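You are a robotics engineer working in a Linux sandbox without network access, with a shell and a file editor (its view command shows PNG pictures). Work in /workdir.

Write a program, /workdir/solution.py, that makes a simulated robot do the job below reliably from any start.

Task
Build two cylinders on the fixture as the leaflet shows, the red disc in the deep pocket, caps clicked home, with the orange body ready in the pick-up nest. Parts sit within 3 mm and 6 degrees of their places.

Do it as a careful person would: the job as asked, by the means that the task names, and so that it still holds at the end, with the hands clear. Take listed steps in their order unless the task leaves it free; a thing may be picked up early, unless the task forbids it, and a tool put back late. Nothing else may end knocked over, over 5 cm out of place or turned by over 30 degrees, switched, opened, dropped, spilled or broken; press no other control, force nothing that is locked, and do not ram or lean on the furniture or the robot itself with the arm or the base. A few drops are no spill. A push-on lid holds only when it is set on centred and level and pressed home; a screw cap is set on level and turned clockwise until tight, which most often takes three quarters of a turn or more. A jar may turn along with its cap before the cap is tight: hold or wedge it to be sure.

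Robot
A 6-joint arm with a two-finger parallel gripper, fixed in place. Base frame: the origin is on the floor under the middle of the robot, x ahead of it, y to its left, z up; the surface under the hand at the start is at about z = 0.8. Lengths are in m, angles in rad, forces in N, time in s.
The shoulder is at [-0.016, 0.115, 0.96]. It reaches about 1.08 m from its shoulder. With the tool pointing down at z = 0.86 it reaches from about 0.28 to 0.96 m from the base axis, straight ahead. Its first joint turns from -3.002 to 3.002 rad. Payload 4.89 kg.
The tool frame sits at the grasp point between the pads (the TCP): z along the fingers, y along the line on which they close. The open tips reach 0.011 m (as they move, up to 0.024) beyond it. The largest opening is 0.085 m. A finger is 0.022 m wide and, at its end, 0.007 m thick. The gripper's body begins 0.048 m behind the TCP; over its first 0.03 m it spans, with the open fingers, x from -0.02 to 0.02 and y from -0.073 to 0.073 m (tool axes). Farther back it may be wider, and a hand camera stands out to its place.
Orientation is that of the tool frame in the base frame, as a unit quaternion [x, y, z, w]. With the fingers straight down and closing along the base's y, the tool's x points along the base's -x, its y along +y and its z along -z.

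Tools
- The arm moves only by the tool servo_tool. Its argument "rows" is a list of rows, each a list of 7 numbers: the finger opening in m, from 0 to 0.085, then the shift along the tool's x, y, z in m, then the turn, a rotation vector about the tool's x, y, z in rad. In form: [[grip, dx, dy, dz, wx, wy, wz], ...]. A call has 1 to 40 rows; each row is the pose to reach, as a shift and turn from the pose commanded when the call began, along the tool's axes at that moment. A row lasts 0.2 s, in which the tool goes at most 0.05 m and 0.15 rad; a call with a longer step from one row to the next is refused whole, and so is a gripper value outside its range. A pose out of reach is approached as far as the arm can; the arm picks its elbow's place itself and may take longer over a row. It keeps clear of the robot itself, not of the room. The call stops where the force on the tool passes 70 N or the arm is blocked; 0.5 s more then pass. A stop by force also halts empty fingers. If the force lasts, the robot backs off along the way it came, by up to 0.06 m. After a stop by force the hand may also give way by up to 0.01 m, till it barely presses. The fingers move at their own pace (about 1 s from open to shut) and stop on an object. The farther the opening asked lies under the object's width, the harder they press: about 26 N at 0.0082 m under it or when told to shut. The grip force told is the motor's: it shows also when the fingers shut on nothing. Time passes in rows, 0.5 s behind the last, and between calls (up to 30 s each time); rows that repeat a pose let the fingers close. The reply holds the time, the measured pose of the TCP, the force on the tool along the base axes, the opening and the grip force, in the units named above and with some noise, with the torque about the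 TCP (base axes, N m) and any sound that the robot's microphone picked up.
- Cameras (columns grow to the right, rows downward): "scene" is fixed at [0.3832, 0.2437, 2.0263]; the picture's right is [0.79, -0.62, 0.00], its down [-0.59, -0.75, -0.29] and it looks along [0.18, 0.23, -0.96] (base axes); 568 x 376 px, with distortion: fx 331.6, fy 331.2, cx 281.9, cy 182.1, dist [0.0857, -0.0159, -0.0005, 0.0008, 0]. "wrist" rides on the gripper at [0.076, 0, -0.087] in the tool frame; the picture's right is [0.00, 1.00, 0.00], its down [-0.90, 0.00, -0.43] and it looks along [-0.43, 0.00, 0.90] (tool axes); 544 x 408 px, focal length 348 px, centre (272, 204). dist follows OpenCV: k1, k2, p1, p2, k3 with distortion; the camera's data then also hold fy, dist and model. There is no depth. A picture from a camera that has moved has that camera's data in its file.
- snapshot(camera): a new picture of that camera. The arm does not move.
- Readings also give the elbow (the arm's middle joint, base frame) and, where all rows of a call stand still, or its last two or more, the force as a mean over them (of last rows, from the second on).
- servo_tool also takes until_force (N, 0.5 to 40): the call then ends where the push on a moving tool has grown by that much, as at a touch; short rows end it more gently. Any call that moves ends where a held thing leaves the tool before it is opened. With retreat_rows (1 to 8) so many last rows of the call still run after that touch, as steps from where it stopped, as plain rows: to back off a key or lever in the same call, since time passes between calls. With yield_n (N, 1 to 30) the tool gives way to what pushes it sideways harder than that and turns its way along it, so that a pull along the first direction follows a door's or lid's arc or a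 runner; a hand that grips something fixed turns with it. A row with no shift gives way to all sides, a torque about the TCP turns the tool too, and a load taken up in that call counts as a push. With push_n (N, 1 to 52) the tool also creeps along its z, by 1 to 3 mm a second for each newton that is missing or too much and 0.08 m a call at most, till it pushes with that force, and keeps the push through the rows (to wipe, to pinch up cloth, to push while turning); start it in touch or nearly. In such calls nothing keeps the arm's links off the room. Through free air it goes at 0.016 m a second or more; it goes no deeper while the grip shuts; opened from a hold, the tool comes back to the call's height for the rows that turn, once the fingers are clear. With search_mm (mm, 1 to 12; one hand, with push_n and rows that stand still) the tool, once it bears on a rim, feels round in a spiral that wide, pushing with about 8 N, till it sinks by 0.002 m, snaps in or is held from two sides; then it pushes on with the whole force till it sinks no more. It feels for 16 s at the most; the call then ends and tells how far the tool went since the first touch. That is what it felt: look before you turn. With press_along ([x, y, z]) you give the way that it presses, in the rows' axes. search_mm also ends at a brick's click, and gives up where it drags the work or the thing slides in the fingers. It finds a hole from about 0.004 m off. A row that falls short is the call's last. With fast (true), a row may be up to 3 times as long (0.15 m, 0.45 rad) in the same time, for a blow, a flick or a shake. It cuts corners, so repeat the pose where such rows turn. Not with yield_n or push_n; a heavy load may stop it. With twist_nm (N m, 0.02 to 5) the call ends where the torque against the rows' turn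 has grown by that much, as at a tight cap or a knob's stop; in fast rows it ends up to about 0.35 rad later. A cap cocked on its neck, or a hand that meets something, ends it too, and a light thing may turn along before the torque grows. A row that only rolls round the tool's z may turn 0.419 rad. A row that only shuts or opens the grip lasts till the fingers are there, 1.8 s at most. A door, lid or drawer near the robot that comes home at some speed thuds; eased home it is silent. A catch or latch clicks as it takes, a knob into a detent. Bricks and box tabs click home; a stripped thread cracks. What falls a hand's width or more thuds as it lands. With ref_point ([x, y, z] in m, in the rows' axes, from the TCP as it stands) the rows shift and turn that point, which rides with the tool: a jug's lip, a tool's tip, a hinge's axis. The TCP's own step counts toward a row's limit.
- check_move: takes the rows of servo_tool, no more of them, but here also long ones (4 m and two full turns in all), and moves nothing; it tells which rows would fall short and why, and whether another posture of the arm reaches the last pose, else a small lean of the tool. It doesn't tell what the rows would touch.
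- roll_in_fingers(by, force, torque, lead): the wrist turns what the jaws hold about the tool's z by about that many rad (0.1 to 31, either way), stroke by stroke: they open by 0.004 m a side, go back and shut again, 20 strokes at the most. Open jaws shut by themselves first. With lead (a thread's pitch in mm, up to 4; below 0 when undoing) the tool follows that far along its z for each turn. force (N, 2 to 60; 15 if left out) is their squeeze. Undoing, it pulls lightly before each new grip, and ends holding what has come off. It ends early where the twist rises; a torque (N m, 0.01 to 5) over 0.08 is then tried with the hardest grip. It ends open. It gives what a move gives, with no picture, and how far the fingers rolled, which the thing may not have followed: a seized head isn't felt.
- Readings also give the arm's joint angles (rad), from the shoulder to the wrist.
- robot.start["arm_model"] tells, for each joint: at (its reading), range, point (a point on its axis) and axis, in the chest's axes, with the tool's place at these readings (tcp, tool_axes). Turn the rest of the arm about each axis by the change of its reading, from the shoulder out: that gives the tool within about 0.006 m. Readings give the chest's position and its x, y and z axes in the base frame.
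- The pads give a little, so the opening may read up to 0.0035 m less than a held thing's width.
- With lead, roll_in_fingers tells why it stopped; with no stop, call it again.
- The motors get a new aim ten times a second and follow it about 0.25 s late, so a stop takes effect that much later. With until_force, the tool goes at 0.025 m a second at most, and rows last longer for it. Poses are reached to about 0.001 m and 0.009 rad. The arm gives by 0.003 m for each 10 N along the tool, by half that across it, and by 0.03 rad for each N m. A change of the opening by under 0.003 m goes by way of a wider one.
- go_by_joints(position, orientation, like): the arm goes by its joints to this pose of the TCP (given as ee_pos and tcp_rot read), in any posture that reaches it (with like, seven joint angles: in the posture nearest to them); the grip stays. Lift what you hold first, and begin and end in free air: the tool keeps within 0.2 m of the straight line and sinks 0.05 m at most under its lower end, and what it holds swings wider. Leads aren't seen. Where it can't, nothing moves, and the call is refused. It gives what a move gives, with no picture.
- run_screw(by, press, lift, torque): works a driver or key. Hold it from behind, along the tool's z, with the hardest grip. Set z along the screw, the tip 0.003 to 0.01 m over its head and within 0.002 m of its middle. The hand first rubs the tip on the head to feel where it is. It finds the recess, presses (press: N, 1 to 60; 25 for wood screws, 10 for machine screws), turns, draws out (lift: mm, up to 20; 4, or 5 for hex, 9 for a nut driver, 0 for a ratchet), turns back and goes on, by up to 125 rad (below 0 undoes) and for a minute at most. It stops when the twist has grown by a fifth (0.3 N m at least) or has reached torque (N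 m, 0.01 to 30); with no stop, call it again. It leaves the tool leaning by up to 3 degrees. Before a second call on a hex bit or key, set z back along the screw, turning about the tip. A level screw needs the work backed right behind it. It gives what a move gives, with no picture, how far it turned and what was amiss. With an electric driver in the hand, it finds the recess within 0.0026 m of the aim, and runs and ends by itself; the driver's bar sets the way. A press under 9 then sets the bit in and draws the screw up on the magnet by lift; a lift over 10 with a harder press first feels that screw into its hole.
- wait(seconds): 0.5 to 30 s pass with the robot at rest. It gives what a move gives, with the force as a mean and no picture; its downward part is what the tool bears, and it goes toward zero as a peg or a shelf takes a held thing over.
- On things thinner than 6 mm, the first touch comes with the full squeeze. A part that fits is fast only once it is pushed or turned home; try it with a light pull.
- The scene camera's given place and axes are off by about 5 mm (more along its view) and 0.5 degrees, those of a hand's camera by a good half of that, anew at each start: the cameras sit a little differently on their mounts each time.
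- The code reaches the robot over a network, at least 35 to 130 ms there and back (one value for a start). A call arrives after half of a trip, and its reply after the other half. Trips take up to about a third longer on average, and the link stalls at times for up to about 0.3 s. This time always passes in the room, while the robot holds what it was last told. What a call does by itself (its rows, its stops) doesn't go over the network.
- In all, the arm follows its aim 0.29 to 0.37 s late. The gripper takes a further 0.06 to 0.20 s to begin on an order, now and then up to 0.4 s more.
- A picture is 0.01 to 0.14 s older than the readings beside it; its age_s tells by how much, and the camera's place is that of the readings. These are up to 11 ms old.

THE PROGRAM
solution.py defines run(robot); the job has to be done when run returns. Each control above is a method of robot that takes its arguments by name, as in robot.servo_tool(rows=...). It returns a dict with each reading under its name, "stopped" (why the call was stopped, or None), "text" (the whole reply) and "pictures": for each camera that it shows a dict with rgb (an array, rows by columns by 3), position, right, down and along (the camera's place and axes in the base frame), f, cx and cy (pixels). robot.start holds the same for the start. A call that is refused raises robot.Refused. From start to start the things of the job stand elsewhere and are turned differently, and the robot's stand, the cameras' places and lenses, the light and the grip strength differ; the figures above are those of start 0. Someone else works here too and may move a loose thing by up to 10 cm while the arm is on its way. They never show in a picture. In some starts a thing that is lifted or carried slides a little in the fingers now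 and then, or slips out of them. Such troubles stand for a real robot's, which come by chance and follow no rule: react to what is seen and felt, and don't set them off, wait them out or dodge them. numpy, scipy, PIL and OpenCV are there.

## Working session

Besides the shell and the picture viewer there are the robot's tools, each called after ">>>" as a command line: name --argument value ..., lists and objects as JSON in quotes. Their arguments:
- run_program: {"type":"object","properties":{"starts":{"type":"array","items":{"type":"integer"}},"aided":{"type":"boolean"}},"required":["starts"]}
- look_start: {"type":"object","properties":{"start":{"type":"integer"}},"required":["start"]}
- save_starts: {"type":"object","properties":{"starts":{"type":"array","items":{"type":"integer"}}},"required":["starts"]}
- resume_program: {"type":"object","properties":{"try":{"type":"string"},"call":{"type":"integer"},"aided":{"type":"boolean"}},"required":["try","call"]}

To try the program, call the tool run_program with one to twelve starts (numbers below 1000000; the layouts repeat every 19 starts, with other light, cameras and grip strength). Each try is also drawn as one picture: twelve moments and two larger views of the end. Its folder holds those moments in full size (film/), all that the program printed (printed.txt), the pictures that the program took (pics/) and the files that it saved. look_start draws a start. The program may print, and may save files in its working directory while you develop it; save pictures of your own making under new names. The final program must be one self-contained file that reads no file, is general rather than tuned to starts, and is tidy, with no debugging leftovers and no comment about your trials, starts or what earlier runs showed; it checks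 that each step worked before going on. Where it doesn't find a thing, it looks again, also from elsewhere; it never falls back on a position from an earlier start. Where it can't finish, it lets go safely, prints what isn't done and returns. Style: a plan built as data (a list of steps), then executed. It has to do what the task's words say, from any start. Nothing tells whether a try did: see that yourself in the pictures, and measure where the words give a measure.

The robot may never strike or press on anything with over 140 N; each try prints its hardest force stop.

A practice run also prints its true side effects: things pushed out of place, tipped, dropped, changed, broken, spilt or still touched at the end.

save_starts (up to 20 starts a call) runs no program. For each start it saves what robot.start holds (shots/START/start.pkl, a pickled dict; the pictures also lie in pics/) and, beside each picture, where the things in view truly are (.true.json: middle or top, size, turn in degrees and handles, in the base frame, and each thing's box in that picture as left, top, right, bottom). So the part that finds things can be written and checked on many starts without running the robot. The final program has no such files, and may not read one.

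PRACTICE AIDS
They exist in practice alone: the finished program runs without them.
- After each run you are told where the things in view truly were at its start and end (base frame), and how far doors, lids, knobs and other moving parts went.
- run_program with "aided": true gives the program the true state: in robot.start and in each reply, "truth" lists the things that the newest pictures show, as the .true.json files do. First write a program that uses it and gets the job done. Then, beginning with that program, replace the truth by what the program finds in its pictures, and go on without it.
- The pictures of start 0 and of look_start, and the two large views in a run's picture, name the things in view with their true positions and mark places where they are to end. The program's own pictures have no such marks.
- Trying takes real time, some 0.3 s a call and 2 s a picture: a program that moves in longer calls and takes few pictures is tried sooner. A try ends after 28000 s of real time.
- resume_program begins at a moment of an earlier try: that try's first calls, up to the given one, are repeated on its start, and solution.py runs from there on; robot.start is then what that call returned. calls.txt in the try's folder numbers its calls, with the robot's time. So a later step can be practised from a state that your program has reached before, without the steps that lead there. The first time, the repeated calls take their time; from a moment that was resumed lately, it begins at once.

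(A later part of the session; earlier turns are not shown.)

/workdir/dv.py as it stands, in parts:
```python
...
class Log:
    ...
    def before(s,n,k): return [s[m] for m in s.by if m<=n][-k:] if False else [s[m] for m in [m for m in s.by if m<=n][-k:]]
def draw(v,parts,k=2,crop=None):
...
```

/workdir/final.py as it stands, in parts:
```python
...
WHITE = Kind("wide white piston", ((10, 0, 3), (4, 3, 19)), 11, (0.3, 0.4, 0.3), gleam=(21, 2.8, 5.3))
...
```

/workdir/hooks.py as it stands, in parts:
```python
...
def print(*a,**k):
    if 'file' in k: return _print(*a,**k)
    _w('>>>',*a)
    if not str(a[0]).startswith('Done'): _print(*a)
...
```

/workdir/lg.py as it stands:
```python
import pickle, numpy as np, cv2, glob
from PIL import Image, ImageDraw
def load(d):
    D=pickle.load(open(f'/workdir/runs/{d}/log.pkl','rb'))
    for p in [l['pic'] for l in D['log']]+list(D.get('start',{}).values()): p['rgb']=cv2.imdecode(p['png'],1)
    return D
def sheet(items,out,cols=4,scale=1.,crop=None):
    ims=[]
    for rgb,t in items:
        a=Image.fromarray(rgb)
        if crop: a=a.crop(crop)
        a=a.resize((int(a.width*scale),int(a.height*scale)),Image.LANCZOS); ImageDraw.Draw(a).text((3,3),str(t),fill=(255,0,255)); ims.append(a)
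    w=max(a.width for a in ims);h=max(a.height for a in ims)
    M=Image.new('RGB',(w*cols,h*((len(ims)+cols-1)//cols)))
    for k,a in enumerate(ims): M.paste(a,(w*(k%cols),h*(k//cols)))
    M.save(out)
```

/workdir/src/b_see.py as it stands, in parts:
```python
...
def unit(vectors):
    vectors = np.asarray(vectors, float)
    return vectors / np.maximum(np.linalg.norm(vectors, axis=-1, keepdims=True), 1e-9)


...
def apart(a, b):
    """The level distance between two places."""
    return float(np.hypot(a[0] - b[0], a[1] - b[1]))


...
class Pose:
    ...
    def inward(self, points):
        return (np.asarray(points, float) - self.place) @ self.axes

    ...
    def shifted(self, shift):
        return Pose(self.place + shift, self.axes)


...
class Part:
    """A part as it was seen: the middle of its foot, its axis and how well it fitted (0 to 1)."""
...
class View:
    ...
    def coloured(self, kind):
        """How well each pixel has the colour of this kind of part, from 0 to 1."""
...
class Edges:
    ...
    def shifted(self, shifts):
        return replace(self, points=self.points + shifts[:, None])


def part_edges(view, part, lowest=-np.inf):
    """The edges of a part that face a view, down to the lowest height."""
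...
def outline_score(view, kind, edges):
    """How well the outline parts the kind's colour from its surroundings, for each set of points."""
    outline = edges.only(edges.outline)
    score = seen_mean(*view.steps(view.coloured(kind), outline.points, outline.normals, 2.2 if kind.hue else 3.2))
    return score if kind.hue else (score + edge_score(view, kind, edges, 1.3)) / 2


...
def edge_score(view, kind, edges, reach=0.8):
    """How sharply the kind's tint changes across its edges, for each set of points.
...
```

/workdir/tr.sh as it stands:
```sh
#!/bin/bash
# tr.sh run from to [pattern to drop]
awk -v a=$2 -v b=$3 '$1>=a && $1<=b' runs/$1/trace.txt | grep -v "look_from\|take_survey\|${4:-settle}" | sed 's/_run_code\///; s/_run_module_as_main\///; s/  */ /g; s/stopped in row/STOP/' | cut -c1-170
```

>>> run_program --starts '[12,14,16,17,18,19]' --aided true

```text
start 12: the program ran to its end; ended at 1017 s after 477 calls; force stops 0; side effects: none; picture: runs/016_start12/film.png
truly, at the start (base frame, m): red disc part middle [0.754, 0.392, 0.839], turned -44.0 degrees; wide white piston middle [0.574, 0.29, 0.816], turned -153.0 degrees; copper spring middle [0.552, 0.323, 0.813], turned -45.0 degrees; green practice body middle [0.511, 0.364, 0.819], turned -45.0 degrees; narrow brass piston middle [0.739, 0.158, 0.816], turned -5.0 degrees; copper spring middle [0.754, 0.121, 0.813], turned -45.0 degrees; orange practice body middle [0.795, 0.08, 0.819], turned -45.0 degrees; yellow practice cap middle [0.629, 0.247, 0.811], turned -45.0 degrees; yellow practice cap middle [0.678, 0.197, 0.811], turned -45.0 degrees; upper coils middle [0.552, 0.323, 0.821], slid to 0.0 (shut 0.0, open 0.008); upper coils middle [0.379,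 0.627, 0.817], slid to 0.0 (shut 0.0, open 0.008); coil spring middle [0.379, 0.627, 0.809], turned 121.0 degrees; spare end cap middle [0.338, 0.602, 0.807], turned -45.0 degrees; upper coils middle [0.366, 0.648, 0.817], slid to 0.0 (shut 0.0, open 0.008); coil spring middle [0.366, 0.648, 0.809], turned -128.0 degrees; narrow aluminium piston middle [0.409, 0.675, 0.812], turned -45.0 degrees
truly, at the end (base frame, m): red disc part middle [0.72, 0.427, 0.826], turned -44.0 degrees; wide white piston middle [0.719, 0.427, 0.825], turned 124.0 degrees; copper spring middle [0.552, 0.323, 0.813], turned -45.0 degrees; green practice body middle [0.511, 0.364, 0.819], turned -45.0 degrees; narrow brass piston middle [0.739, 0.158, 0.816], turned -5.0 degrees; copper spring middle [0.754, 0.121, 0.813], turned -45.0 degrees; orange practice body middle [0.795, 0.08, 0.819], turned -45.0 degrees; yellow practice cap middle [0.629, 0.247, 0.811], turned -45.0 degrees; yellow practice cap middle [0.678, 0.197, 0.811], turned -45.0 degrees; practice parts rail middle [0.653, 0.222, 0.803], turned -45.0 degrees; upper coils middle [0.888, 0.271, 0.929], slid to 0.0 (shut 0.0, open 0.008); upper coils middle [0.754, 0.121, 0.821], slid to 0.0 (shut 0.0, open 0.008); upper coils middle [0.552, 0.323, 0.821], slid to 0.0 (shut 0.0, open 0.008); spring feeder slide middle [0.88, 0.28, 0.826], slid to 0.0 (shut 0.0, open 0.066)
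truly, parts that move: upper coils slides from 0 (shut) to 8 (open) mm: 0 at the start, 0 to 0 on the way, 0 at the end; spring feeder slide slides from 0 (shut) to 66 (open) mm: 0 at the start, 0 to 0 on the way, 0 at the end; slotted stop bar slides from 0 (shut) to 40 (open) mm: 0 at the start, 0 to 0 on the way, 0 at the end; clamp knob turns from 0 (shut) to 180 (open) degrees: 0 at the start, 0 to 0 on the way, 0 at the end; cap pusher slides from 0 (shut) to 83 (open) mm: 0 at the start, 0 to 0 on the way, 0 at the end; height probe slides from 0 (shut) to 64 (open) mm: 0 at the start, 0 to 0 on the way, 0 at the end
Trouble: DROP wide white piston at [-75.   82.5  83.4].
The wide white piston has fallen over and is stood up again.
Trouble: DROP wide white piston at [-75.  123.8  83. ].
The wide white piston has fallen over and is stood up again.
Trouble: the fingers touched something above the wide white piston.
The wide white piston has fallen over and is stood up again.
Trouble: the fingers touched something above the wide white piston.
The wide white piston has fallen over and is stood up again.
Trouble: the fingers touched something above the wide white piston.
The wide white piston has fallen over and is stood up again.
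The wide white piston has fallen over and is stood up again.
Trouble: DROP wide white piston at [-75.  103.1  83.5].
Trouble: DROP wide white piston at [-75.  122.3  83. ].
Trouble: DROP wide white piston at [-75.  165.   82.5].
The job is done.

start 14: the program ran to its end; ended at 1912 s after 815 calls; force stops 0; side effects: none; picture: runs/016_start14/film.png
truly, at the start (base frame, m): red disc part middle [0.718, 0.428, 0.839], turned -45.0 degrees; wide white piston middle [0.552, 0.323, 0.816], turned -45.0 degrees; green practice body middle [0.476, 0.4, 0.819], turned -45.0 degrees; narrow brass piston middle [0.694, 0.188, 0.816], turned 179.0 degrees; copper spring middle [0.719, 0.157, 0.813], turned -45.0 degrees; orange practice body middle [0.76, 0.116, 0.819], turned -45.0 degrees; yellow practice cap middle [0.593, 0.282, 0.811], turned -45.0 degrees; yellow practice cap middle [0.637, 0.24, 0.811], turned -70.0 degrees
truly, at the end (base frame, m): red disc part middle [0.685, 0.462, 0.826], turned -45.0 degrees; wide white piston middle [0.684, 0.462, 0.825], turned -124.0 degrees; copper spring middle [0.517, 0.359, 0.813], turned -45.0 degrees; green practice body middle [0.476, 0.4, 0.819], turned -45.0 degrees; narrow brass piston middle [0.694, 0.188, 0.816], turned 179.0 degrees; copper spring middle [0.719, 0.157, 0.813], turned -45.0 degrees; orange practice body middle [0.76, 0.116, 0.819], turned -45.0 degrees; yellow practice cap middle [0.593, 0.282, 0.811], turned -45.0 degrees; yellow practice cap middle [0.637, 0.24, 0.811], turned -70.0 degrees; practice parts rail middle [0.618, 0.258, 0.803], turned -45.0 degrees; upper coils middle [0.853, 0.307, 0.929], slid to 0.0 (shut 0.0, open 0.008); upper coils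 middle [0.719, 0.157, 0.821], slid to 0.0 (shut 0.0, open 0.008); upper coils middle [0.517, 0.359, 0.821], slid to 0.0 (shut 0.0, open 0.008); spring feeder slide middle [0.844, 0.315, 0.826], slid to 0.0 (shut 0.0, open 0.066); end cap middle [1.007, 0.408, 0.936], turned -45.0 degrees
truly, parts that move: upper coils slides from 0 (shut) to 8 (open) mm: 0 at the start, 0 to 0 on the way, 0 at the end; spring feeder slide slides from 0 (shut) to 66 (open) mm: 0 at the start, 0 to 0 on the way, 0 at the end; clamp knob turns from 0 (shut) to 180 (open) degrees: 0 at the start, 0 to 0 on the way, 0 at the end; height probe slides from 0 (shut) to 64 (open) mm: 0 at the start, 0 to 0 on the way, 0 at the end; slotted stop bar slides from 0 (shut) to 40 (open) mm: 0 at the start, 0 to 0 on the way, 0 at the end
Trouble: DROP wide white piston at [-75.   20.6  83.2].
Trouble: the fingers didn't close on the wide white piston as expected.
The wide white piston has fallen over and is stood up again.
The wide white piston has fallen over and is stood up again.
Trouble: DROP wide white piston at [-75.   82.5  83.5].
Trouble: DROP wide white piston at [-75.   90.6  82.8].
The wide white piston has fallen over and is stood up again.
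Trouble: DROP wide white piston at [-75.   61.9  83.1].
The wide white piston has fallen over and is stood up again.
Trouble: DROP wide white piston at [-75.  165.   83.3].
The wide white piston has fallen over and is stood up again.
The wide white piston has fallen over and is stood up again.
The job is done.

start 16: the program ran to its end; ended at 1273 s after 585 calls; force stops 0; side effects: none; picture: runs/016_start16/film.png
truly, at the start (base frame, m): red disc part middle [0.683, 0.463, 0.839], turned -44.0 degrees; wide white piston middle [0.513, 0.363, 0.816], turned -45.0 degrees; copper spring middle [0.478, 0.398, 0.813], turned -45.0 degrees; green practice body middle [0.437, 0.439, 0.819], turned -45.0 degrees; narrow brass piston middle [0.644, 0.231, 0.816], turned -45.0 degrees; copper spring middle [0.679, 0.195, 0.813], turned -45.0 degrees; orange practice body middle [0.72, 0.154, 0.819], turned -45.0 degrees; yellow practice cap middle [0.554, 0.322, 0.811], turned -45.0 degrees; yellow practice cap middle [0.603, 0.272, 0.811], turned -45.0 degrees; spare end cap middle [0.267, 0.673, 0.807], turned -45.0 degrees; upper coils middle [0.309, 0.698, 0.817], slid to 0.0 (shut 0.0, open 0.008); spare end cap middle [0.232, 0.709, 0.807], turned -45.0 degrees; coil spring middle [0.309, 0.698, 0.809], turned 121.0 degrees; upper coils middle [0.295, 0.719, 0.817], slid to 0.0 (shut 0.0, open 0.008); upper coils middle [0.276, 0.735, 0.817], slid to 0.0 (shut 0.0, open 0.008); coil spring middle [0.295, 0.719, 0.809], turned -128.0 degrees
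truly, at the end (base frame, m): red disc part middle [0.649, 0.497, 0.826], turned -44.0 degrees; wide white piston middle [0.649, 0.497, 0.825], turned -170.0 degrees; copper spring middle [0.478, 0.398, 0.813], turned -45.0 degrees; green practice body middle [0.437, 0.439, 0.819], turned -45.0 degrees; narrow brass piston middle [0.644, 0.231, 0.816], turned -45.0 degrees; copper spring middle [0.679, 0.195, 0.813], turned -45.0 degrees; orange practice body middle [0.72, 0.154, 0.819], turned -45.0 degrees; yellow practice cap middle [0.554, 0.322, 0.811], turned -45.0 degrees; yellow practice cap middle [0.603, 0.272, 0.811], turned -45.0 degrees; practice parts rail middle [0.578, 0.297, 0.803], turned -45.0 degrees; upper coils middle [0.818, 0.342, 0.929], slid to 0.0 (shut 0.0, open 0.008); upper coils middle [0.679, 0.195, 0.821], slid to 0.0 (shut 0.0, open 0.008); upper coils middle [0.478, 0.398, 0.821], slid to 0.0 (shut 0.0, open 0.008); spring feeder slide middle [0.809, 0.35, 0.826], slid to 0.0 (shut 0.0, open 0.066); end cap middle [0.972, 0.443, 0.936], turned -45.0 degrees
truly, parts that move: upper coils slides from 0 (shut) to 8 (open) mm: 0 at the start, 0 to 0 on the way, 0 at the end; spring feeder slide slides from 0 (shut) to 66 (open) mm: 0 at the start, 0 to 0 on the way, 0 at the end; clamp knob turns from 0 (shut) to 180 (open) degrees: 0 at the start, 0 to 0 on the way, 0 at the end; cap pusher slides from 0 (shut) to 83 (open) mm: 0 at the start, 0 to 0 on the way, 0 at the end; height probe slides from 0 (shut) to 64 (open) mm: 0 at the start, 0 to 0 on the way, 0 at the end; slotted stop bar slides from 0 (shut) to 40 (open) mm: 0 at the start, 0 to 0 on the way, 0 at the end
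Trouble: DROP wide white piston at [-75.   61.9  83.3].
The wide white piston has fallen over and is stood up again.
The wide white piston has fallen over and is stood up again.
Trouble: DROP wide white piston at [-75.   61.9  83. ].
The wide white piston has fallen over and is stood up again.
Trouble: DROP wide white piston at [-75.   61.9  82.5].
The wide white piston has fallen over and is stood up again.
Trouble: the fingers touched something above the wide white piston.
The wide white piston has fallen over and is stood up again.
The wide white piston has fallen over and is stood up again.
Trouble: DROP wide white piston at [-75.  123.8  82. ].
The wide white piston has fallen over and is stood up again.
The wide white piston has fallen over and is stood up again.
Trouble: DROP wide white piston at [-75.  165.   83.2].
Trouble: the fingers touched something above the wide white piston.
Trouble: the fingers touched something above the wide white piston.
Trouble: the fingers touched something above the wide white piston.
The job is done.

start 17: the program ran to its end; ended at 1685 s after 754 calls; force stops 0; side effects: none; picture: runs/016_start17/film.png
truly, at the start (base frame, m): red disc part middle [0.718, 0.499, 0.839], turned -45.0 degrees; wide white piston middle [0.552, 0.394, 0.816], turned -45.0 degrees; copper spring middle [0.517, 0.429, 0.813], turned -45.0 degrees; green practice body middle [0.476, 0.47, 0.819], turned -45.0 degrees; narrow brass piston middle [0.696, 0.252, 0.816], turned 111.0 degrees; orange practice body middle [0.76, 0.186, 0.819], turned -45.0 degrees; yellow practice cap middle [0.593, 0.353, 0.811], turned -45.0 degrees; yellow practice cap middle [0.643, 0.303, 0.811], turned -45.0 degrees; spare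 end cap middle [0.303, 0.709, 0.807], turned -45.0 degrees; upper coils middle [0.517, 0.429, 0.821], slid to 0.0 (shut 0.0, open 0.008); upper coils middle [0.344, 0.734, 0.817], slid to 0.0 (shut 0.0, open 0.008); spare end cap middle [0.267, 0.744, 0.807], turned -45.0 degrees; coil spring middle [0.344, 0.734, 0.809], turned 121.0 degrees; upper coils middle [0.33, 0.754, 0.817], slid to 0.0 (shut 0.0, open 0.008); coil spring middle [0.33, 0.754, 0.809], turned -128.0 degrees; upper coils middle [0.311, 0.77, 0.817], slid to 0.0 (shut 0.0, open 0.008)
truly, at the end (base frame, m): red disc part middle [0.685, 0.533, 0.826], turned -45.0 degrees; wide white piston middle [0.686, 0.533, 0.825], turned 13.0 degrees; copper spring middle [0.517, 0.429, 0.813], turned -45.0 degrees; green practice body middle [0.476, 0.47, 0.819], turned -45.0 degrees; narrow brass piston middle [0.696, 0.252, 0.816], turned 111.0 degrees; copper spring middle [0.719, 0.227, 0.813], turned -45.0 degrees; orange practice body middle [0.76, 0.186, 0.819], turned -45.0 degrees; yellow practice cap middle [0.593, 0.353, 0.811], turned -45.0 degrees; yellow practice cap middle [0.643, 0.303, 0.811], turned -45.0 degrees; practice parts rail middle [0.618, 0.328, 0.803], turned -45.0 degrees; upper coils middle [0.853, 0.377, 0.929], slid to 0.0 (shut 0.0, open 0.008); coil spring middle [0.853, 0.377, 0.921], turned -45.0 degrees; upper coils middle [0.517, 0.429, 0.821], slid to 0.0 (shut 0.0, open 0.008); upper coils middle [0.719, 0.227, 0.821], slid to 0.0 (shut 0.0, open 0.008); spring feeder slide middle [0.845, 0.386, 0.826], slid to 0.0 (shut 0.0, open 0.066); end cap middle [1.007, 0.478, 0.936], turned -45.0 degrees
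truly, parts that move: upper coils slides from 0 (shut) to 8 (open) mm: 0 at the start, 0 to 0 on the way, 0 at the end; spring feeder slide slides from 0 (shut) to 66 (open) mm: 0 at the start, 0 to 0 on the way, 0 at the end; slotted stop bar slides from 0 (shut) to 40 (open) mm: 0 at the start, 0 to 0 on the way, 0 at the end; clamp knob turns from 0 (shut) to 180 (open) degrees: 0 at the start, 0 to 0 on the way, 0 at the end; cap pusher slides from 0 (shut) to 83 (open) mm: 0 at the start, 0 to 0 on the way, 0 at the end; height probe slides from 0 (shut) to 64 (open) mm: 0 at the start, 0 to 0 on the way, 0 at the end
Trouble: DROP wide white piston at [-75.   82.5  83.3].
The wide white piston has fallen over and is stood up again.
The wide white piston has fallen over and is stood up again.
Trouble: DROP wide white piston at [-75.   41.2  82.3].
The wide white piston has fallen over and is stood up again.
The wide white piston has fallen over and is stood up again.
Trouble: DROP wide white piston at [-75.   61.9  82.4].
The wide white piston has fallen over and is stood up again.
The wide white piston has fallen over and is stood up again.
Trouble: DROP wide white piston at [-75.   82.5  83.3].
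The wide white piston has fallen over and is stood up again.
The wide white piston has fallen over and is stood up again.
Trouble: DROP wide white piston at [-75.  165.   82.8].
The wide white piston has fallen over and is stood up again.
Trouble: the fingers touched something above the wide white piston.
The wide white piston has fallen over and is stood up again.
Trouble: the fingers touched something above the wide white piston.
The wide white piston has fallen over and is stood up again.
Trouble: the fingers touched something above the wide white piston.
The wide white piston has fallen over and is stood up again.
The wide white piston has fallen over and is stood up again.
The job is done.

start 18: the program ran to its end; ended at 1681 s after 737 calls; force stops 0; side effects: none; picture: runs/016_start18/film.png
truly, at the start (base frame, m): red disc part middle [0.647, 0.428, 0.839], turned -45.0 degrees; wide white piston middle [0.481, 0.323, 0.816], turned -45.0 degrees; copper spring middle [0.446, 0.359, 0.813], turned -45.0 degrees; green practice body middle [0.405, 0.4, 0.819], turned -45.0 degrees; narrow brass piston middle [0.613, 0.192, 0.816], turned -45.0 degrees; copper spring middle [0.652, 0.14, 0.813], turned -76.0 degrees; orange practice body middle [0.689, 0.116, 0.819], turned -45.0 degrees; yellow practice cap middle [0.522, 0.282, 0.811], turned -45.0 degrees; yellow practice cap middle [0.572, 0.233, 0.811], turned -45.0 degrees; upper coils middle [0.652, 0.14, 0.821], slid to 0.0 (shut 0.0, open 0.008); practice parts rail middle [0.547, 0.258, 0.803], turned -45.0 degrees; upper coils middle [0.782, 0.307, 0.929], slid to 0.0 (shut 0.0, open 0.008)
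truly, at the end (base frame, m): red disc part middle [0.615, 0.462, 0.826], turned -45.0 degrees; wide white piston middle [0.428, 0.214, 0.809], turned -32.0 degrees; copper spring middle [0.446, 0.359, 0.813], turned -45.0 degrees; green practice body middle [0.405, 0.4, 0.819], turned -45.0 degrees; narrow brass piston middle [0.613, 0.192, 0.816], turned -45.0 degrees; copper spring middle [0.652, 0.14, 0.813], turned -76.0 degrees; orange practice body middle [0.689, 0.116, 0.819], turned -45.0 degrees; yellow practice cap middle [0.522, 0.282, 0.811], turned -45.0 degrees; yellow practice cap middle [0.572, 0.233, 0.811], turned -45.0 degrees; practice parts rail middle [0.547, 0.258, 0.803], turned -45.0 degrees; upper coils middle [0.782, 0.307, 0.929], slid to 0.0 (shut 0.0, open 0.008); upper coils middle [0.446, 0.359, 0.821], slid to 0.0 (shut 0.0, open 0.008); upper coils middle [0.652, 0.14, 0.821], slid to 0.0 (shut 0.0, open 0.008); spring feeder slide middle [0.774, 0.315, 0.826], slid to 0.0 (shut 0.0, open 0.066)
truly, parts that move: upper coils slides from 0 (shut) to 8 (open) mm: 0 at the start, 0 to 0 on the way, 0 at the end; spring feeder slide slides from 0 (shut) to 66 (open) mm: 0 at the start, 0 to 0 on the way, 0 at the end; slotted stop bar slides from 0 (shut) to 40 (open) mm: 0 at the start, 0 to 0 on the way, 0 at the end; clamp knob turns from 0 (shut) to 180 (open) degrees: 0 at the start, 0 to 0 on the way, 0 at the end; cap pusher slides from 0 (shut) to 83 (open) mm: 0 at the start, 0 to 0 on the way, 0 at the end; height probe slides from 0 (shut) to 64 (open) mm: 0 at the start, 0 to 0 on the way, 0 at the end
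Trouble: DROP wide white piston at [-75.   82.5  81.9].
Trouble: DROP wide white piston at [-75.  127.1  83.5].
Trouble: DROP wide white piston at [-75.  127.6  83.7].
Trouble: DROP wide white piston at [-74.3 125.1  82.9].
Trouble: DROP wide white piston at [-75.  165.   82.3].
The wide white piston has fallen over and is stood up again.
Trouble: the fingers touched something above the wide white piston.
The wide white piston has fallen over and is stood up again.
Trouble: the fingers touched something above the wide white piston.
The wide white piston has fallen over and is stood up again.
Trouble: the fingers touched something above the wide white piston.
The wide white piston has fallen over and is stood up again.
Trouble: the fingers touched something above the wide white piston.
The wide white piston has fallen over and is stood up again.
The wide white piston has fallen over and is stood up again.
FAILED wide white piston to the deep pocket
The job is done.

start 19: the program ran to its end; ended at 474 s after 248 calls; force stops 0; side effects: none; picture: runs/016_start19/film.png
truly, at the start (base frame, m): red disc part middle [0.718, 0.428, 0.839], turned -45.0 degrees; wide white piston middle [0.563, 0.327, 0.816], turned 26.0 degrees; copper spring middle [0.517, 0.359, 0.813], turned -45.0 degrees; green practice body middle [0.476, 0.4, 0.819], turned -45.0 degrees; narrow brass piston middle [0.685, 0.209, 0.816], turned -121.0 degrees; copper spring middle [0.719, 0.156, 0.813], turned -45.0 degrees; orange practice body middle [0.76, 0.115, 0.819], turned -45.0 degrees; yellow practice cap middle [0.593, 0.282, 0.811], turned -45.0 degrees; yellow practice cap middle [0.643, 0.233, 0.811], turned -45.0 degrees; practice parts rail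 middle [0.618, 0.257, 0.803], turned -45.0 degrees; upper coils middle [0.517, 0.359, 0.821], slid to 0.0 (shut 0.0, open 0.008); upper coils middle [0.719, 0.156, 0.821], slid to 0.0 (shut 0.0, open 0.008)
truly, at the end (base frame, m): red disc part middle [0.685, 0.462, 0.826], turned -45.0 degrees; wide white piston middle [0.685, 0.461, 0.825], turned -79.0 degrees; copper spring middle [0.517, 0.359, 0.813], turned -45.0 degrees; green practice body middle [0.476, 0.4, 0.819], turned -45.0 degrees; narrow brass piston middle [0.685, 0.209, 0.816], turned -121.0 degrees; copper spring middle [0.719, 0.156, 0.813], turned -45.0 degrees; orange practice body middle [0.76, 0.115, 0.819], turned -45.0 degrees; yellow practice cap middle [0.593, 0.282, 0.811], turned -45.0 degrees; yellow practice cap middle [0.643, 0.233, 0.811], turned -45.0 degrees; practice parts rail middle [0.618, 0.257, 0.803], turned -45.0 degrees; upper coils middle [0.719, 0.156, 0.821], slid to 0.0 (shut 0.0, open 0.008); upper coils middle [0.517, 0.359, 0.821], slid to 0.0 (shut 0.0, open 0.008); spring feeder slide middle [0.845, 0.315, 0.826], slid to 0.0 (shut 0.0, open 0.066); end cap middle [1.007, 0.407, 0.936], turned -45.0 degrees
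truly, parts that move: upper coils slides from 0 (shut) to 8 (open) mm: 0 at the start, 0 to 0 on the way, 0 at the end; spring feeder slide slides from 0 (shut) to 66 (open) mm: 0 at the start, 0 to 0 on the way, 0 at the end; clamp knob turns from 0 (shut) to 180 (open) degrees: 0 at the start, 0 to 0 on the way, 0 at the end; slotted stop bar slides from 0 (shut) to 40 (open) mm: 0 at the start, 0 to 0 on the way, 0 at the end; height probe slides from 0 (shut) to 64 (open) mm: 0 at the start, 0 to 0 on the way, 0 at the end
Trouble: DROP wide white piston at [-75.  126.3  83.6].
Trouble: DROP wide white piston at [-75.  124.3  82.3].
Trouble: DROP wide white piston at [-75.  123.2  83. ].
Trouble: DROP wide white piston at [-75.  127.5  82.9].
Trouble: DROP wide white piston at [-75.  165.   82.9].
The job is done.
```

```bash
cd /workdir && for s in 12 16 17 18 19 14; do echo == $s; awk '/DROP at \[-75. +165/{f=1} f' runs/016_start$s/trace.txt | grep "locate ->\|plan_grasp\|pick/lower\|pick/grip\|look.*confirm" | sed 's/_perform2\///; s/_attempt\///; s/  */ /g' | cut -c1-150 | head -26; done
```

```text
== 12
443 locate -> <wide w [-72.92, 152.82, 0.81] ax fit 0.64> (74s)
443 plan_grasp -> <grasp [-72.9 154.8 35.8] [90. 0.] op 24 w 8 sure True cost 7.5> 
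446 look pick/confirm [-72.7 155.1 70.3] | wide whi [-73. 152.7 9.8] t0 | red disc [-98.5 192.2 26.8] t0
447 pick/lower/shift t 966.1 [-72.1 153.9 34.4] [90.2 0. ] F [ 0.5 0.5 -0.1] w 23.8 
449 pick/grip t 969.4 [-72.8 155.2 35.5] [90.2 0.2] F [ 0.1 -0.2 0.3] w 8.1 
== 16
526 locate -> <wide w [-71.87, 153.98, -0.04] ax fit 0.67> (15s)
526 plan_grasp -> <grasp [-71.9 155. 35. ] [90. 0.] op 24 w 8 sure True cost 7.2> 
532 look pick/confirm [-71.9 155.2 70.8] | wide whi [-71.2 153.7 9.5] t0 | red disc [-97.4 191.2 26.5] t0
533 pick/lower/shift t 1181.9 [-72.3 155.9 54.5] [89.9 -0. ] F [-0.2 0.7 0.2] w 23.7 stopped in row 7: the force on 
538 locate -> <wide w [-71.97, 153.98, -0.04] ax fit 0.65> 
538 plan_grasp -> <grasp [-72. 155. 35.] [90. 0.] op 24 w 8 sure True cost 7.2> 
545 look pick/confirm [-71.3 155.2 71.1] | wide whi [-71.2 153.7 9.5] t0 | red disc [-97.4 191.2 26.5] t0
546 pick/lower/shift t 1202.6 [-71.7 155.1 54.5] [89.7 0. ] F [ 0.7 1.3 -0.2] w 24.3 stopped in row 8: the force on 
551 locate -> <wide w [-71.97, 153.88, -0.04] ax fit 0.65> 
551 plan_grasp -> <grasp [-72. 154.9 35. ] [90. 0.] op 24 w 8 sure True cost 7.2> 
554 look pick/confirm [-71.6 155. 70.4] | wide whi [-71.2 153.7 9.5] t0 | red disc [-97.4 191.2 26.5] t0
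555 pick/lower/shift t 1218.6 [-71.5 154.9 54.4] [89.7 -0.1] F [0.1 0.4 0. ] w 23.7 stopped in row 7: the force on 
560 locate -> <wide w [-72.17, 153.18, -0.04] ax fit 0.64> 
560 plan_grasp -> <grasp [-72.2 154.2 35. ] [90. 0.] op 24 w 8 sure True cost 7.2> 
565 look pick/confirm [-72. 154.2 71.4] | wide whi [-71.2 153.7 9.5] t0 | red disc [-97.4 191.2 26.5] t0
566 pick/lower/shift t 1238.3 [-71.9 153.6 35.5] [89.7 -0.1] F [ 0. -0.2 -0.1] w 24.5 
567 pick/grip t 1240.3 [-71.9 153.6 35.7] [89.7 -0.1] F [-0.1 0. 0.3] w 8.1 
== 17
478 locate -> <wide w [-62.6, 148.49, 10.71] ax [-0.49, 0.8, -0.36] fit 0.64> (53s)
478 plan_grasp -> <grasp [-67.2 154. 25.2] [90. 0.] op 33 w 21 sure False cost 20.0> 
485 look pick/confirm [-67.6 154.6 70.2] | wide whi [-66.9 155.6 7.2] t111 | red disc [-97.3 191.6 26.2] t0
486 pick/lower/shift t 1057.1 [-67. 154.6 53.6] [90.2 0.1] F [-0.3 -0.2 0. ] w 33.4 stopped in row 8: the force on 
571 locate -> <wide w [-62.88, 148.4, 10.46] ax [-0.48, 0.8, -0.35] fit 0.64> (62s)
571 plan_grasp -> <grasp [-67.4 154. 25.2] [90. 0.] op 33 w 21 sure False cost 20.0> 
578 look pick/confirm [-67.6 154.1 70.4] | wide whi [-66.9 155.6 7.2] t111 | red disc [-97.3 191.6 26.2] t0
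579 pick/lower/shift t 1274.7 [-67.4 154.8 53.4] [89.9 0.3] F [ 0.2 -0.3 0.8] w 33.9 stopped in row 8: the force on 
600 locate -> <wide w [-62.74, 148.48, 10.7] ax [-0.47, 0.8, -0.38] fit 0.66> (9s)
600 plan_grasp -> <grasp [-67.2 154. 25.2] [90. 0.] op 33 w 21 sure False cost 20.1> 
603 look pick/confirm [-67.4 154.5 69.9] | wide whi [-66.9 155.6 7.2] t111 | red disc [-97.3 191.6 26.2] t0
604 pick/lower/shift t 1328.5 [-67.3 154.9 53.5] [90.1 0.3] F [ 1.5 -0.1 1. ] w 33.1 stopped in row 9: the force on 
683 locate -> <wide w [-62.7, 148.59, 10.84] ax [-0.48, 0.8, -0.35] fit 0.64> (66s)
683 plan_grasp -> <grasp [-67.2 154.2 25.4] [90. 0.] op 33 w 21 sure False cost 20.0> 
690 look pick/confirm [-67.9 153.8 69.5] | wide whi [-66.9 155.6 7.2] t111 | red disc [-97.3 191.6 26.2] t0
691 pick/lower/shift t 1542.4 [-67.1 153.9 25.1] [90.4 0.1] F [ 0.2 -0.1 0.1] w 32.7 
692 pick/grip t 1544.4 [-67.1 153.9 25.1] [89.9 0. ] F [ 0. -0.1 -0.1] w 19.1 
707 locate -> <wide w [-52.71, -110.95, 10.86] ax [-0.85, -0.41, -0.33] fit 0.76> (8s)
707 plan_grasp -> <grasp [ -70.2 -119.5 25.4] [26. 0.] op 32 w 8 sure True cost -0.5> 
710 look pick/confirm [ -70.8 -118.7 52. ] | wide whi [ -60.7 -115.3 7.2] t111
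711 pick/lower/shift t 1591.2 [ -70.7 -119.6 25.9] [26.1 -0. ] F [ 0.3 0.2 -0.1] w 32.1 
712 pick/grip t 1593.2 [ -70.8 -119.6 26. ] [26.1 -0. ] F [-0. -0.1 0. ] w 8.2 
727 locate -> <wide w [-55.57, -113.71, 0.29] ax fit 0.84> (8s)
727 plan_grasp -> <grasp [ -55.6 -113.7 35.3] [0. 0.] op 24 w 8 sure True cost -2.1> 
731 look pick/confirm [ -55.1 -113.1 51.2] | wide whi [ -55. -113.9 9.2] t0
732 pick/lower/shift t 1643.6 [ -55.6 -113.9 35.5] [ 0.2 -0.2] F [ 0.1 -0. 0. ] w 23.4 
== 18
294 locate -> <wide w [-77.18, 162.35, 10.59] ax [0.08, -0.93, -0.36] fit 0.46> (56s)
294 plan_grasp -> <grasp [-76.4 154.5 25.2] [90. 0.] op 32 w 20 sure False cost 16.9> 
301 look pick/confirm [-76.1 155.1 69.5] | wide whi [-76.9 153.2 7.2] t111 | red disc [-97.4 192. 26.2] t0
302 pick/lower/shift t 600.1 [-75.9 156. 53.5] [89.8 0.1] F [-0.3 -0.2 0.4] w 32.3 stopped in row 8: the force on 
397 locate -> <wide w [-77.06, 162.44, 10.34] ax [0.07, -0.93, -0.35] fit 0.49> (75s)
397 plan_grasp -> <grasp [-76.4 154.6 25.2] [90. 0.] op 32 w 20 sure False cost 16.9> 
400 look pick/confirm [-76.4 154.5 70.1] | wide whi [-76.9 153.2 7.2] t111 | red disc [-97.4 192. 26.2] t0
401 pick/lower/shift t 845.4 [-78.1 155.4 53.4] [89.9 -0.1] F [0. 0.5 0.8] w 32.2 stopped in row 9: the force on 
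502 locate -> <wide w [-76.75, 162.58, 10.35] ax [0.05, -0.94, -0.33] fit 0.46> (81s)
502 plan_grasp -> <grasp [-76.3 154.6 25.2] [90. 0.] op 32 w 20 sure False cost 16.8> 
505 look pick/confirm [-76.4 154.5 69.9] | wide whi [-76.9 153.2 7.2] t111 | red disc [-97.4 192. 26.2] t0
506 pick/lower/shift t 1107.2 [-78.1 152.9 58.6] [89.9 0.2] F [-0.5 -0.4 -0.2] w 32.5 stopped in row 6: the force on 
601 locate -> <wide w [-77.06, 162.19, 10.9] ax [0.07, -0.93, -0.35] fit 0.49> (82s)
601 plan_grasp -> <grasp [-76.4 154.3 25.5] [90. 0.] op 32 w 20 sure False cost 16.9> 
604 look pick/confirm [-76.2 154.3 69.6] | wide whi [-76.9 153.2 7.2] t111 | red disc [-97.4 192. 26.2] t0
605 pick/lower/shift t 1360.3 [-75.2 155.2 53.4] [89.5 0.2] F [-0.1 0. 0.9] w 32.4 stopped in row 8: the force on 
694 locate -> <wide w [-76.72, 162.7, 9.98] ax [0.05, -0.94, -0.33] fit 0.47> (69s)
694 plan_grasp -> <grasp [-76.3 154.8 25.2] [90. 0.] op 32 w 20 sure False cost 16.8> 
701 look pick/confirm [-76.2 154.1 69.9] | wide whi [-76.9 153.2 7.2] t111 | red disc [-97.4 192. 26.2] t0
702 pick/lower/shift t 1596.3 [-76.2 153.5 24.9] [89.8 0. ] F [-0.1 0.2 0.1] w 32.5 
705 pick/grip t 1601.1 [-76. 154.5 25.1] [89.9 0. ] F [-0.1 -0. -0.1] w 19.4 
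720 locate -> <wide w [-51.1, -114.83, 11.34] ax [-0.93, -0.03, -0.36] fit 0.66> (8s)
720 plan_grasp -> <grasp [ -70.5 -115.1 25.8] [0. 0.] op 32 w 8 sure True cost -0.3> 
724 look pick/confirm [ -71.2 -115.4 51.8] | wide whi [ -60.2 -116.2 7.2] t110
725 pick/lower/shift t 1653.0 [ -70.8 -114.8 25.5] [-0.3 -0. ] F [0.1 0.1 0.2] w 31.5 
726 pick/grip t 1655.2 [ -70.8 -114.8 25.5] [-0.3 -0. ] F [-0.1 -0.1 0. ] w 8.3 
== 19
231 locate -> <wide w [-74.73, 154.05, 1.39] ax fit 0.68> (7s)
231 plan_grasp -> <grasp [-74.7 154. 36.4] [90. 0.] op 24 w 8 sure True cost 6.9> 
234 look pick/confirm [-74.6 153.9 70.2] | wide whi [-74.3 154.1 9.2] t0 | red disc [-96.8 192.4 26.2] t0
235 pick/lower/shift t 446.9 [-75.4 154.1 36.2] [90. -0.1] F [ 0.1 0.3 -0.1] w 24.6 
236 pick/grip t 449.0 [-75.5 154.2 36.2] [90. -0.1] F [0.1 0.1 0.1] w 7.8 
== 14
662 locate -> <wide w [-75.6, 160.58, 10.97] ax [0.01, -0.96, -0.28] fit 0.58> (81s)
662 plan_grasp -> <grasp [-75.5 154.5 25.6] [90. 0.] op 32 w 20 sure False cost 16.6> 
669 look pick/confirm [-76.1 153.9 70.5] | wide whi [-75.6 153.3 6.5] t110 | red disc [-97.5 192.2 25.5] t0
670 pick/lower/shift t 1554.4 [-75.4 154.7 25.7] [90. -0.1] F [ 0.3 0.1 -0. ] w 32.5 
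671 pick/grip t 1556.5 [-75.4 154.7 25.8] [90. -0.1] F [0.1 0. 0.1] w 19.6 
773 locate -> <wide w [-48.59, -114.38, 10.05] ax [-0.94, 0.0, -0.33] fit 0.62> (74s)
773 plan_grasp -> <grasp [ -68. -114.4 25.2] [0. 0.] op 32 w 8 sure True cost -0.4> 
777 look pick/confirm [ -67.6 -114.1 51.2] | wide whi [ -57.6 -114.7 6.5] t110
778 pick/lower/shift t 1826.2 [ -67.6 -115. 25.3] [0.1 0.1] F [ 0.3 -0.3 0. ] w 32.4 
780 pick/grip t 1829.7 [ -67.6 -113.9 25.4] [0.1 0.1] F [-0. 0.2 -0. ] w 8.1 
795 locate -> <wide w [-53.39, -114.32, 0.36] ax fit 0.76> (9s)
795 plan_grasp -> <grasp [ -53.4 -114.3 35.4] [0. 0.] op 24 w 8 sure True cost -2.1> 
799 look pick/confirm [ -53.8 -113.7 51.4] | wide whi [ -52.6 -113.9 8.5] t0
800 pick/lower/shift t 1881.4 [ -52.9 -113.8 35.6] [0.1 0. ] F [ 0.1 -0.3 -0.1] w 24.7 
801 pick/grip t 1883.3 [ -52.9 -113.8 35.7] [0.1 0. ] F [-0. 0.2 0. ] w 7.7 
```

```bash
cd /workdir && cat > t27.py <<'E'
import re,sys,glob,numpy as np
H={'wide w':19,'narrow':19,'copper':22,'yellow':9,'green ':25,'orange':25,'red di':25}
res={}
for d in sorted(sum((glob.glob(f'runs/{a}_*') for a in sys.argv[1:]),[])):
    lines=open(d+'/trace.txt').read().split('\n')
    for i,l in enumerate(lines):
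        m=re.search(r'examine -> <(.{6}) \[(.*?)\] ax (?:\[(.*?)\])? fit ([-\d.]+)',l)
        if not m: continue
        k=m[1]; foot=np.array(eval(m[2])); ax=np.array(eval(m[3])) if m[3] else np.array([0,0,1.]); fit=float(m[4]); mid=foot+ax*H[k]/2
        best=(99,None)
        for p in [x for x in lines[max(i-12,0):i] if 'look' in x and 'examine' in x][-3:]:
            for t in re.findall(r'\| (.{8}) \[(.*?)\] t(\w+)',p):
                if t[0][:6]==k:
                    c=np.array([float(x) for x in t[1].split()]); e=np.hypot(*(c-mid)[:2])+(0 if k=='copper' else max(abs(c[2]-mid[2])-1,0))
                    if e<best[0]: best=(e,t[2])
        tilt=np.degrees(np.arccos(np.clip(ax[2],-1,1)))
        res.setdefault(k,[]).append((fit,best[0],tilt,best[1],d[5:],l.split()[0]))
for k,r in res.items():
    print(k,'true',sorted(round(x[0],2) for x in r if x[1]<5))
    f=sorted((x for x in r if x[1]>=5),reverse=True); print('  false',len(f),[(x[0],x[4],x[5],round(x[1])) for x in f[:6]])
    print('  bad tilt',[(x[0],round(x[2]),x[3],x[4],x[5]) for x in r if x[1]<5 and min(abs(x[2]-float(x[3])),abs(180-x[2]-float(x[3])) if k=='copper' else 99)>10])
E
python t27.py 016; python t27.py 015 014 013 | cut -c1-400
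```

```text
wide w true [0.36, 0.46, 0.46, 0.47, 0.49, 0.49, 0.55, 0.58, 0.6, 0.6, 0.61, 0.62, 0.62, 0.63, 0.63, 0.64, 0.64, 0.64, 0.64, 0.66, 0.66, 0.66, 0.66, 0.67, 0.67, 0.67, 0.67, 0.68, 0.68, 0.69, 0.69, 0.7, 0.71, 0.72, 0.72, 0.72, 0.72, 0.73, 0.73, 0.73, 0.73, 0.73, 0.74, 0.74, 0.74, 0.74, 0.74, 0.75, 0.75, 0.75, 0.75, 0.75, 0.76, 0.76, 0.76, 0.76, 0.76, 0.76, 0.77, 0.77, 0.78, 0.78, 0.78, 0.78, 0.79, 0.79, 0.82, 0.83, 0.83, 0.84, 0.84]
  false 119 [(0.52, '016_start14', '104', 18), (0.45, '016_start17', '637', 99), (0.39, '016_start16', '313', 99), (0.39, '016_start14', '156', 99), (0.39, '016_start18', '379', 99), (0.38, '016_start17', '565', 99)]
  bad tilt []
red di true [0.96, 0.96, 0.98, 0.99, 1.0, 1.0]
  false 0 []
  bad tilt []
narrow true [0.86, 0.93, 0.99, 1.0, 1.0]
  false 8 [(0.35, '013_start0', '284', 18), (0.25, '013_start0', '324', 99), (0.25, '013_start0', '278', 51), (0.24, '013_start0', '266', 99), (0.23, '013_start0', '272', 55), (0.19, '013_start0', '318', 62)]
  bad tilt []
copper true [0.44, 0.45, 0.86, 0.88, 0.88, 0.92, 0.94, 0.95, 0.98]
  false 4 [(0.5, '015_start10', '720', 5), (0.45, '015_start10', '397', 6), (0.34, '015_start10', '726', 10), (0.23, '015_start11', '146', 7)]
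  bad tilt [(0.44, 43, '0', '015_start15', '358'), (0.45, 23, '0', '015_start15', '683')]
yellow true [0.0, 0.94, 0.96, 0.97, 0.98, 0.99, 0.99, 0.99, 0.99, 1.0, 1.0, 1.0, 1.0, 1.0, 1.0, 1.0, 1.0, 1.0, 1.0]
  false 0 []
  bad tilt [(0.99, 11, '171', '015_start15', '745')]
wide w true [0.41, 0.43, 0.43, 0.77, 0.81]
  false 42 [(0.85, '015_start15', '221', 99), (0.85, '015_start13', '108', 14), (0.85, '015_start13', '138', 13), (0.84, '015_start15', '309', 99), (0.84, '015_start15', '279', 99), (0.84, '015_start15', '248', 99)]
  bad tilt []
green  true [0.84, 0.85, 0.89]
  false 0 []
  bad tilt []
orange true [0.97, 0.98]
  false 0 []
  bad tilt []
```

```bash
cd /workdir && ./tr.sh 016_start14 78 200 "settle\|travel/_go" | grep -v "refine\|fit_any" | cut -c1-190 | head -40; grep -h "look examine" runs/016_start14/trace.txt | sed -n 1,6p | cut -c1-140; for r in "015_start15 350 362" "015_start15 675 690" "015_start10 390 400" "015_start10 712 728"; do set -- $r; awk -v a=$2 -v b=$3 '$1>=a && $1<=b' runs/$1/trace.txt | grep "look examine\|examine ->\|likely" | sed 's/  */ /g' | cut -c1-200 | tail -4; done
```

```text
80 _attempt/pick/grip t 132.9 [-94. -0.4 42.2] [0.1 0.1] F [ 0.1 -0.1 0.2] w 8.0 
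81 bring/carry/shift t 134.9 [-93.9 0.1 82.5] [0.1 0.1] foot [-93.5 0.1 47.3] F [ 0.3 -0.1 -0.1] w 8.0 
82 DROP at [-75. 20.6 83.2] None
82 >>> Trouble: DROP wide white piston at [-75. 20.6 83.2].
98 likely_places -> [[-54.3 27. 16. ] [-58.3 43. 48. ] [-58.3 175. 36. ] [-38.3 191. 12. ] [-42.3 11. 64. ]] 
104 examine -> <wide w [-52.23, 24.23, 11.92] ax fit 0.52> (7s)
110 examine -> <wide w [-69.78, 28.3, 55.41] ax [0.03, 0.93, 0.36] fit 0.12> (7s)
116 examine -> <wide w [-50.79, 169.08, 19.09] ax [0.0, 0.95, 0.3] fit 0.34> (7s)
122 examine -> <wide w [-37.76, 197.22, 23.81] ax [0.67, 0.35, -0.65] fit 0.09> (7s)
128 examine -> <wide w [-44.63, 16.08, 64.71] ax [-0.46, -0.85, -0.23] fit 0.12> (7s)
150 likely_places -> [[-52.3 26. 12. ] [-48.3 18. 48. ] [-56.3 174. 40. ] [-36.3 190. 16. ] [-60.3 210. 32. ]] 
156 examine -> <wide w [-50.73, 215.93, 23.69] ax [-0.0, -1.0, 0.03] fit 0.39> (7s)
162 examine -> <wide w [-96.55, 6.33, -2.05] ax [0.35, -0.73, 0.59] fit 0.20> (7s)
162 locate -> <wide w [-52.23, 24.23, 11.92] ax fit 0.52> (50s)
162 plan_grasp -> <grasp [-52.2 24.2 46.9] [0. 0.] op 24 w 8 sure True cost -2.1> 
165 look _attempt/pick/confirm [-51.5 24. 62.6] | wide whi [-52.1 28.2 6.5] t153 | yellow p [-35.1 -0.1 10.5] t0
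166 pick/lower/shift t 328.6 [-52.2 24.2 46.2] [0. 0.] F [0.3 0.1 0. ] w 23.5 
167 _attempt/pick/grip t 330.5 [-52.2 24.2 46.2] [0. 0.] F [-0.2 -0.1 -0.1] w 0.0 
168 _attempt/pick/grip t 332.5 [-52.1 24.2 46.2] [0. 0.] F [-0.2 0.1 0. ] w 24.0 
168 >>> Trouble: the fingers didn't close on the wide white piston as expected.
184 likely_places -> [[-52.2 24.2 12. ] [-44.2 20.2 48. ] [-52.2 164.2 60. ] [-84.2 164.2 40. ] [-64.2 44.2 68. ]] 
190 examine -> <wide w [-52.23, 23.6, 17.03] ax [-0.0, 0.38, -0.92] fit 0.55> (7s)
196 examine -> <wide w [-59.55, 174.94, 50.54] ax [0.44, -0.2, 0.88] fit 0.15> (6s)
100 look examine/inspect/look_from [-53.3  27.4 125.2] | wide whi [-52.1  28.2   6.5] t153 | yellow p [-35.1  -0.1  10.5] t0
102 look examine/inspect/look_from [-53.3  27.5 125.3] | wide whi [-52.1  28.2   6.5] t153 | yellow p [-35.1  -0.1  10.5] t0
104 look examine/inspect/look_from [-53.3  27.5 125.3] | wide whi [-52.1  28.2   6.5] t153 | yellow p [-35.1  -0.1  10.5] t0
106 look examine/inspect/look_from [-57.3  43.6 133.1] | wide whi [-52.1  28.2   6.5] t153 | yellow p [-35.1  -0.1  10.5] t0
108 look examine/inspect/look_from [-57.3  43.7 133.3] | wide whi [-52.1  28.2   6.5] t153 | yellow p [-35.1  -0.1  10.5] t0
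110 look examine/inspect/look_from [-57.3  43.8 133.5] | wide whi [-52.1  28.2   6.5] t153 | yellow p [-35.1  -0.1  10.5] t0
358 likely_places -> [[-75.1 120.1 30. ] [-75.1 124.1 60. ]] 
358 examine -> <copper [-61.44, 120.73, 25.69] ax [-0.68, -0.05, 0.73] fit 0.44> 
360 look examine/inspect/look_from [-65.3 113.5 152.3] | copper s [-73.9 119.8 41.3] t0 | wide whi [-76.2 153. 9.3] t0
362 look examine/inspect/look_from [-65.4 114.2 153.3] | copper s [-73.9 119.8 41.3] t0 | wide whi [-76.2 153. 9.3] t0
687 look examine/inspect/look_from [-63.6 129.6 153.5] | copper s [-49.9 124.2 41.3] t0 | wide whi [-76.2 153. 9.3] t0
689 look examine/inspect/look_from [-63.2 129.6 152.7] | copper s [-49.9 124.2 41.3] t0 | wide whi [-76.2 153. 9.3] t0
689 likely_places -> [[-54.7 128.4 48. ] [-44.7 118.4 74. ] [-72.7 126.4 84. ]] 
689 examine -> <copper [-50.59, 124.36, 34.56] ax fit 0.88> 
395 look examine/inspect/look_from [-75.7 128. 133.7] | copper s [-74.7 122.9 41.1] t0 | wide whi [-71. 153.3 9.1] t0
397 look examine/inspect/look_from [-76.2 127.4 134.3] | copper s [-74.7 122.9 41.1] t0 | wide whi [-71. 153.3 9.1] t0
397 likely_places -> [[-75.2 123.9 28. ] [-75.2 125.9 58. ]] 
397 examine -> <copper [-75.65, 136.99, 25.64] ax [0.08, -0.75, 0.66] fit 0.45> 
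726 look examine/inspect/look_from [-34.4 22. 152.8] | copper s [-49.6 36.5 6.1] t0
726 likely_places -> [[-51.6 30.6 48. ] [-41.6 4.6 80. ] [-19.6 32.6 76. ]] 
726 examine -> <copper [-47.64, 29.16, 23.57] ax [0.05, -0.21, 0.98] fit 0.34> 
728 look examine/inspect/look_from [-63.2 58.9 140.5] | copper s [-49.6 36.5 6.1] t0
```

```bash
cd /workdir && grep -n "examine -> .*fit 0.36" runs/016*/trace.txt | cut -c1-150; grep "locate ->" runs/016*/trace.txt | grep -v "fit 0.[6-9]\|fit 1.0" | cut -c1-150; cat > t28.py <<'E'
exec(open('dv.py').read())
it=[]
for run,n,p in (('016_start18',None,Part(WHITE,np.array([-77.18,162.35,10.59]),unit([0.08,-0.93,-0.36]))),('016_start14',190,Part(WHITE,np.array([-52.23,23.6,17.03]),unit([0,.38,-.92])))):
    L=Log(run)
    if n is None: n=[m for m in L.by if m>200 and 'examine' in L.by[m]['tag'] and apart(L.frame.inward(L.by[m]['tool'][0]),p.middle)<8][2]
    for v in L.before(n,3):
        a=draw(v,[],3,crop=(p.middle,40)); b=draw(v,[p],3,crop=(p.middle,40)); v.raw=np.repeat((v.coloured(WHITE)*255).astype(np.uint8)[...,None],3,2)
        it.append(np.vstack([a,draw(v,[p],3,crop=(p.middle,40))]))
        e=part_edges(v,p).shifted(np.zeros((1,3))); print(run,v.n,outline_score(v,WHITE,e),edge_score(v,WHITE,e,1.3))
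cv2.imwrite('o.png',np.hstack(it)[...,::-1])
E
python t28.py
```

```text
runs/016_start14/trace.txt:492:408     examine -> <wide w [-120.54, 214.05, 17.47] ax [-0.23, -0.71, 0.67] fit 0.36> (8s)
runs/016_start14/trace.txt:500:414     examine -> <wide w [-123.74, 175.85, 19.43] ax [0.56, -0.36, 0.75] fit 0.36> (8s)
runs/016_start17/trace.txt:141:122     examine -> <wide w [-72.55, -124.03, 11.43] ax [0.51, 0.78, -0.36] fit 0.36> (7s)
runs/016_start18/trace.txt:411:339     examine -> <wide w [-120.61, 209.61, 23.33] ax [0.24, -0.1, 0.97] fit 0.36> (7s)
runs/016_start18/trace.txt:810:654     examine -> <wide w [-75.0, 192.2, 23.81] ax [1.0, -0.03, 0.0] fit 0.36> (7s)
runs/016_start14/trace.txt:162     locate -> <wide w [-52.23, 24.23, 11.92] ax  fit 0.52> (50s)
runs/016_start14/trace.txt:254     locate -> <wide w [-52.23, 23.6, 17.03] ax [-0.0, 0.38, -0.92] fit 0.55> (56s)
runs/016_start14/trace.txt:662     locate -> <wide w [-75.6, 160.58, 10.97] ax [0.01, -0.96, -0.28] fit 0.58> (81s)
runs/016_start18/trace.txt:294     locate -> <wide w [-77.18, 162.35, 10.59] ax [0.08, -0.93, -0.36] fit 0.46> (56s)
runs/016_start18/trace.txt:397     locate -> <wide w [-77.06, 162.44, 10.34] ax [0.07, -0.93, -0.35] fit 0.49> (75s)
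runs/016_start18/trace.txt:502     locate -> <wide w [-76.75, 162.58, 10.35] ax [0.05, -0.94, -0.33] fit 0.46> (81s)
runs/016_start18/trace.txt:601     locate -> <wide w [-77.06, 162.19, 10.9] ax [0.07, -0.93, -0.35] fit 0.49> (82s)
runs/016_start18/trace.txt:694     locate -> <wide w [-76.72, 162.7, 9.98] ax [0.05, -0.94, -0.33] fit 0.47> (69s)
016_start18 225 [0.3] [0.35]
016_start18 227 [0.58] [0.7]
016_start18 229 [0.42] [0.52]
016_start14 186 [0.56] [0.42]
016_start14 188 [0.47] [0.13]
016_start14 190 [0.57] [0.36]
```

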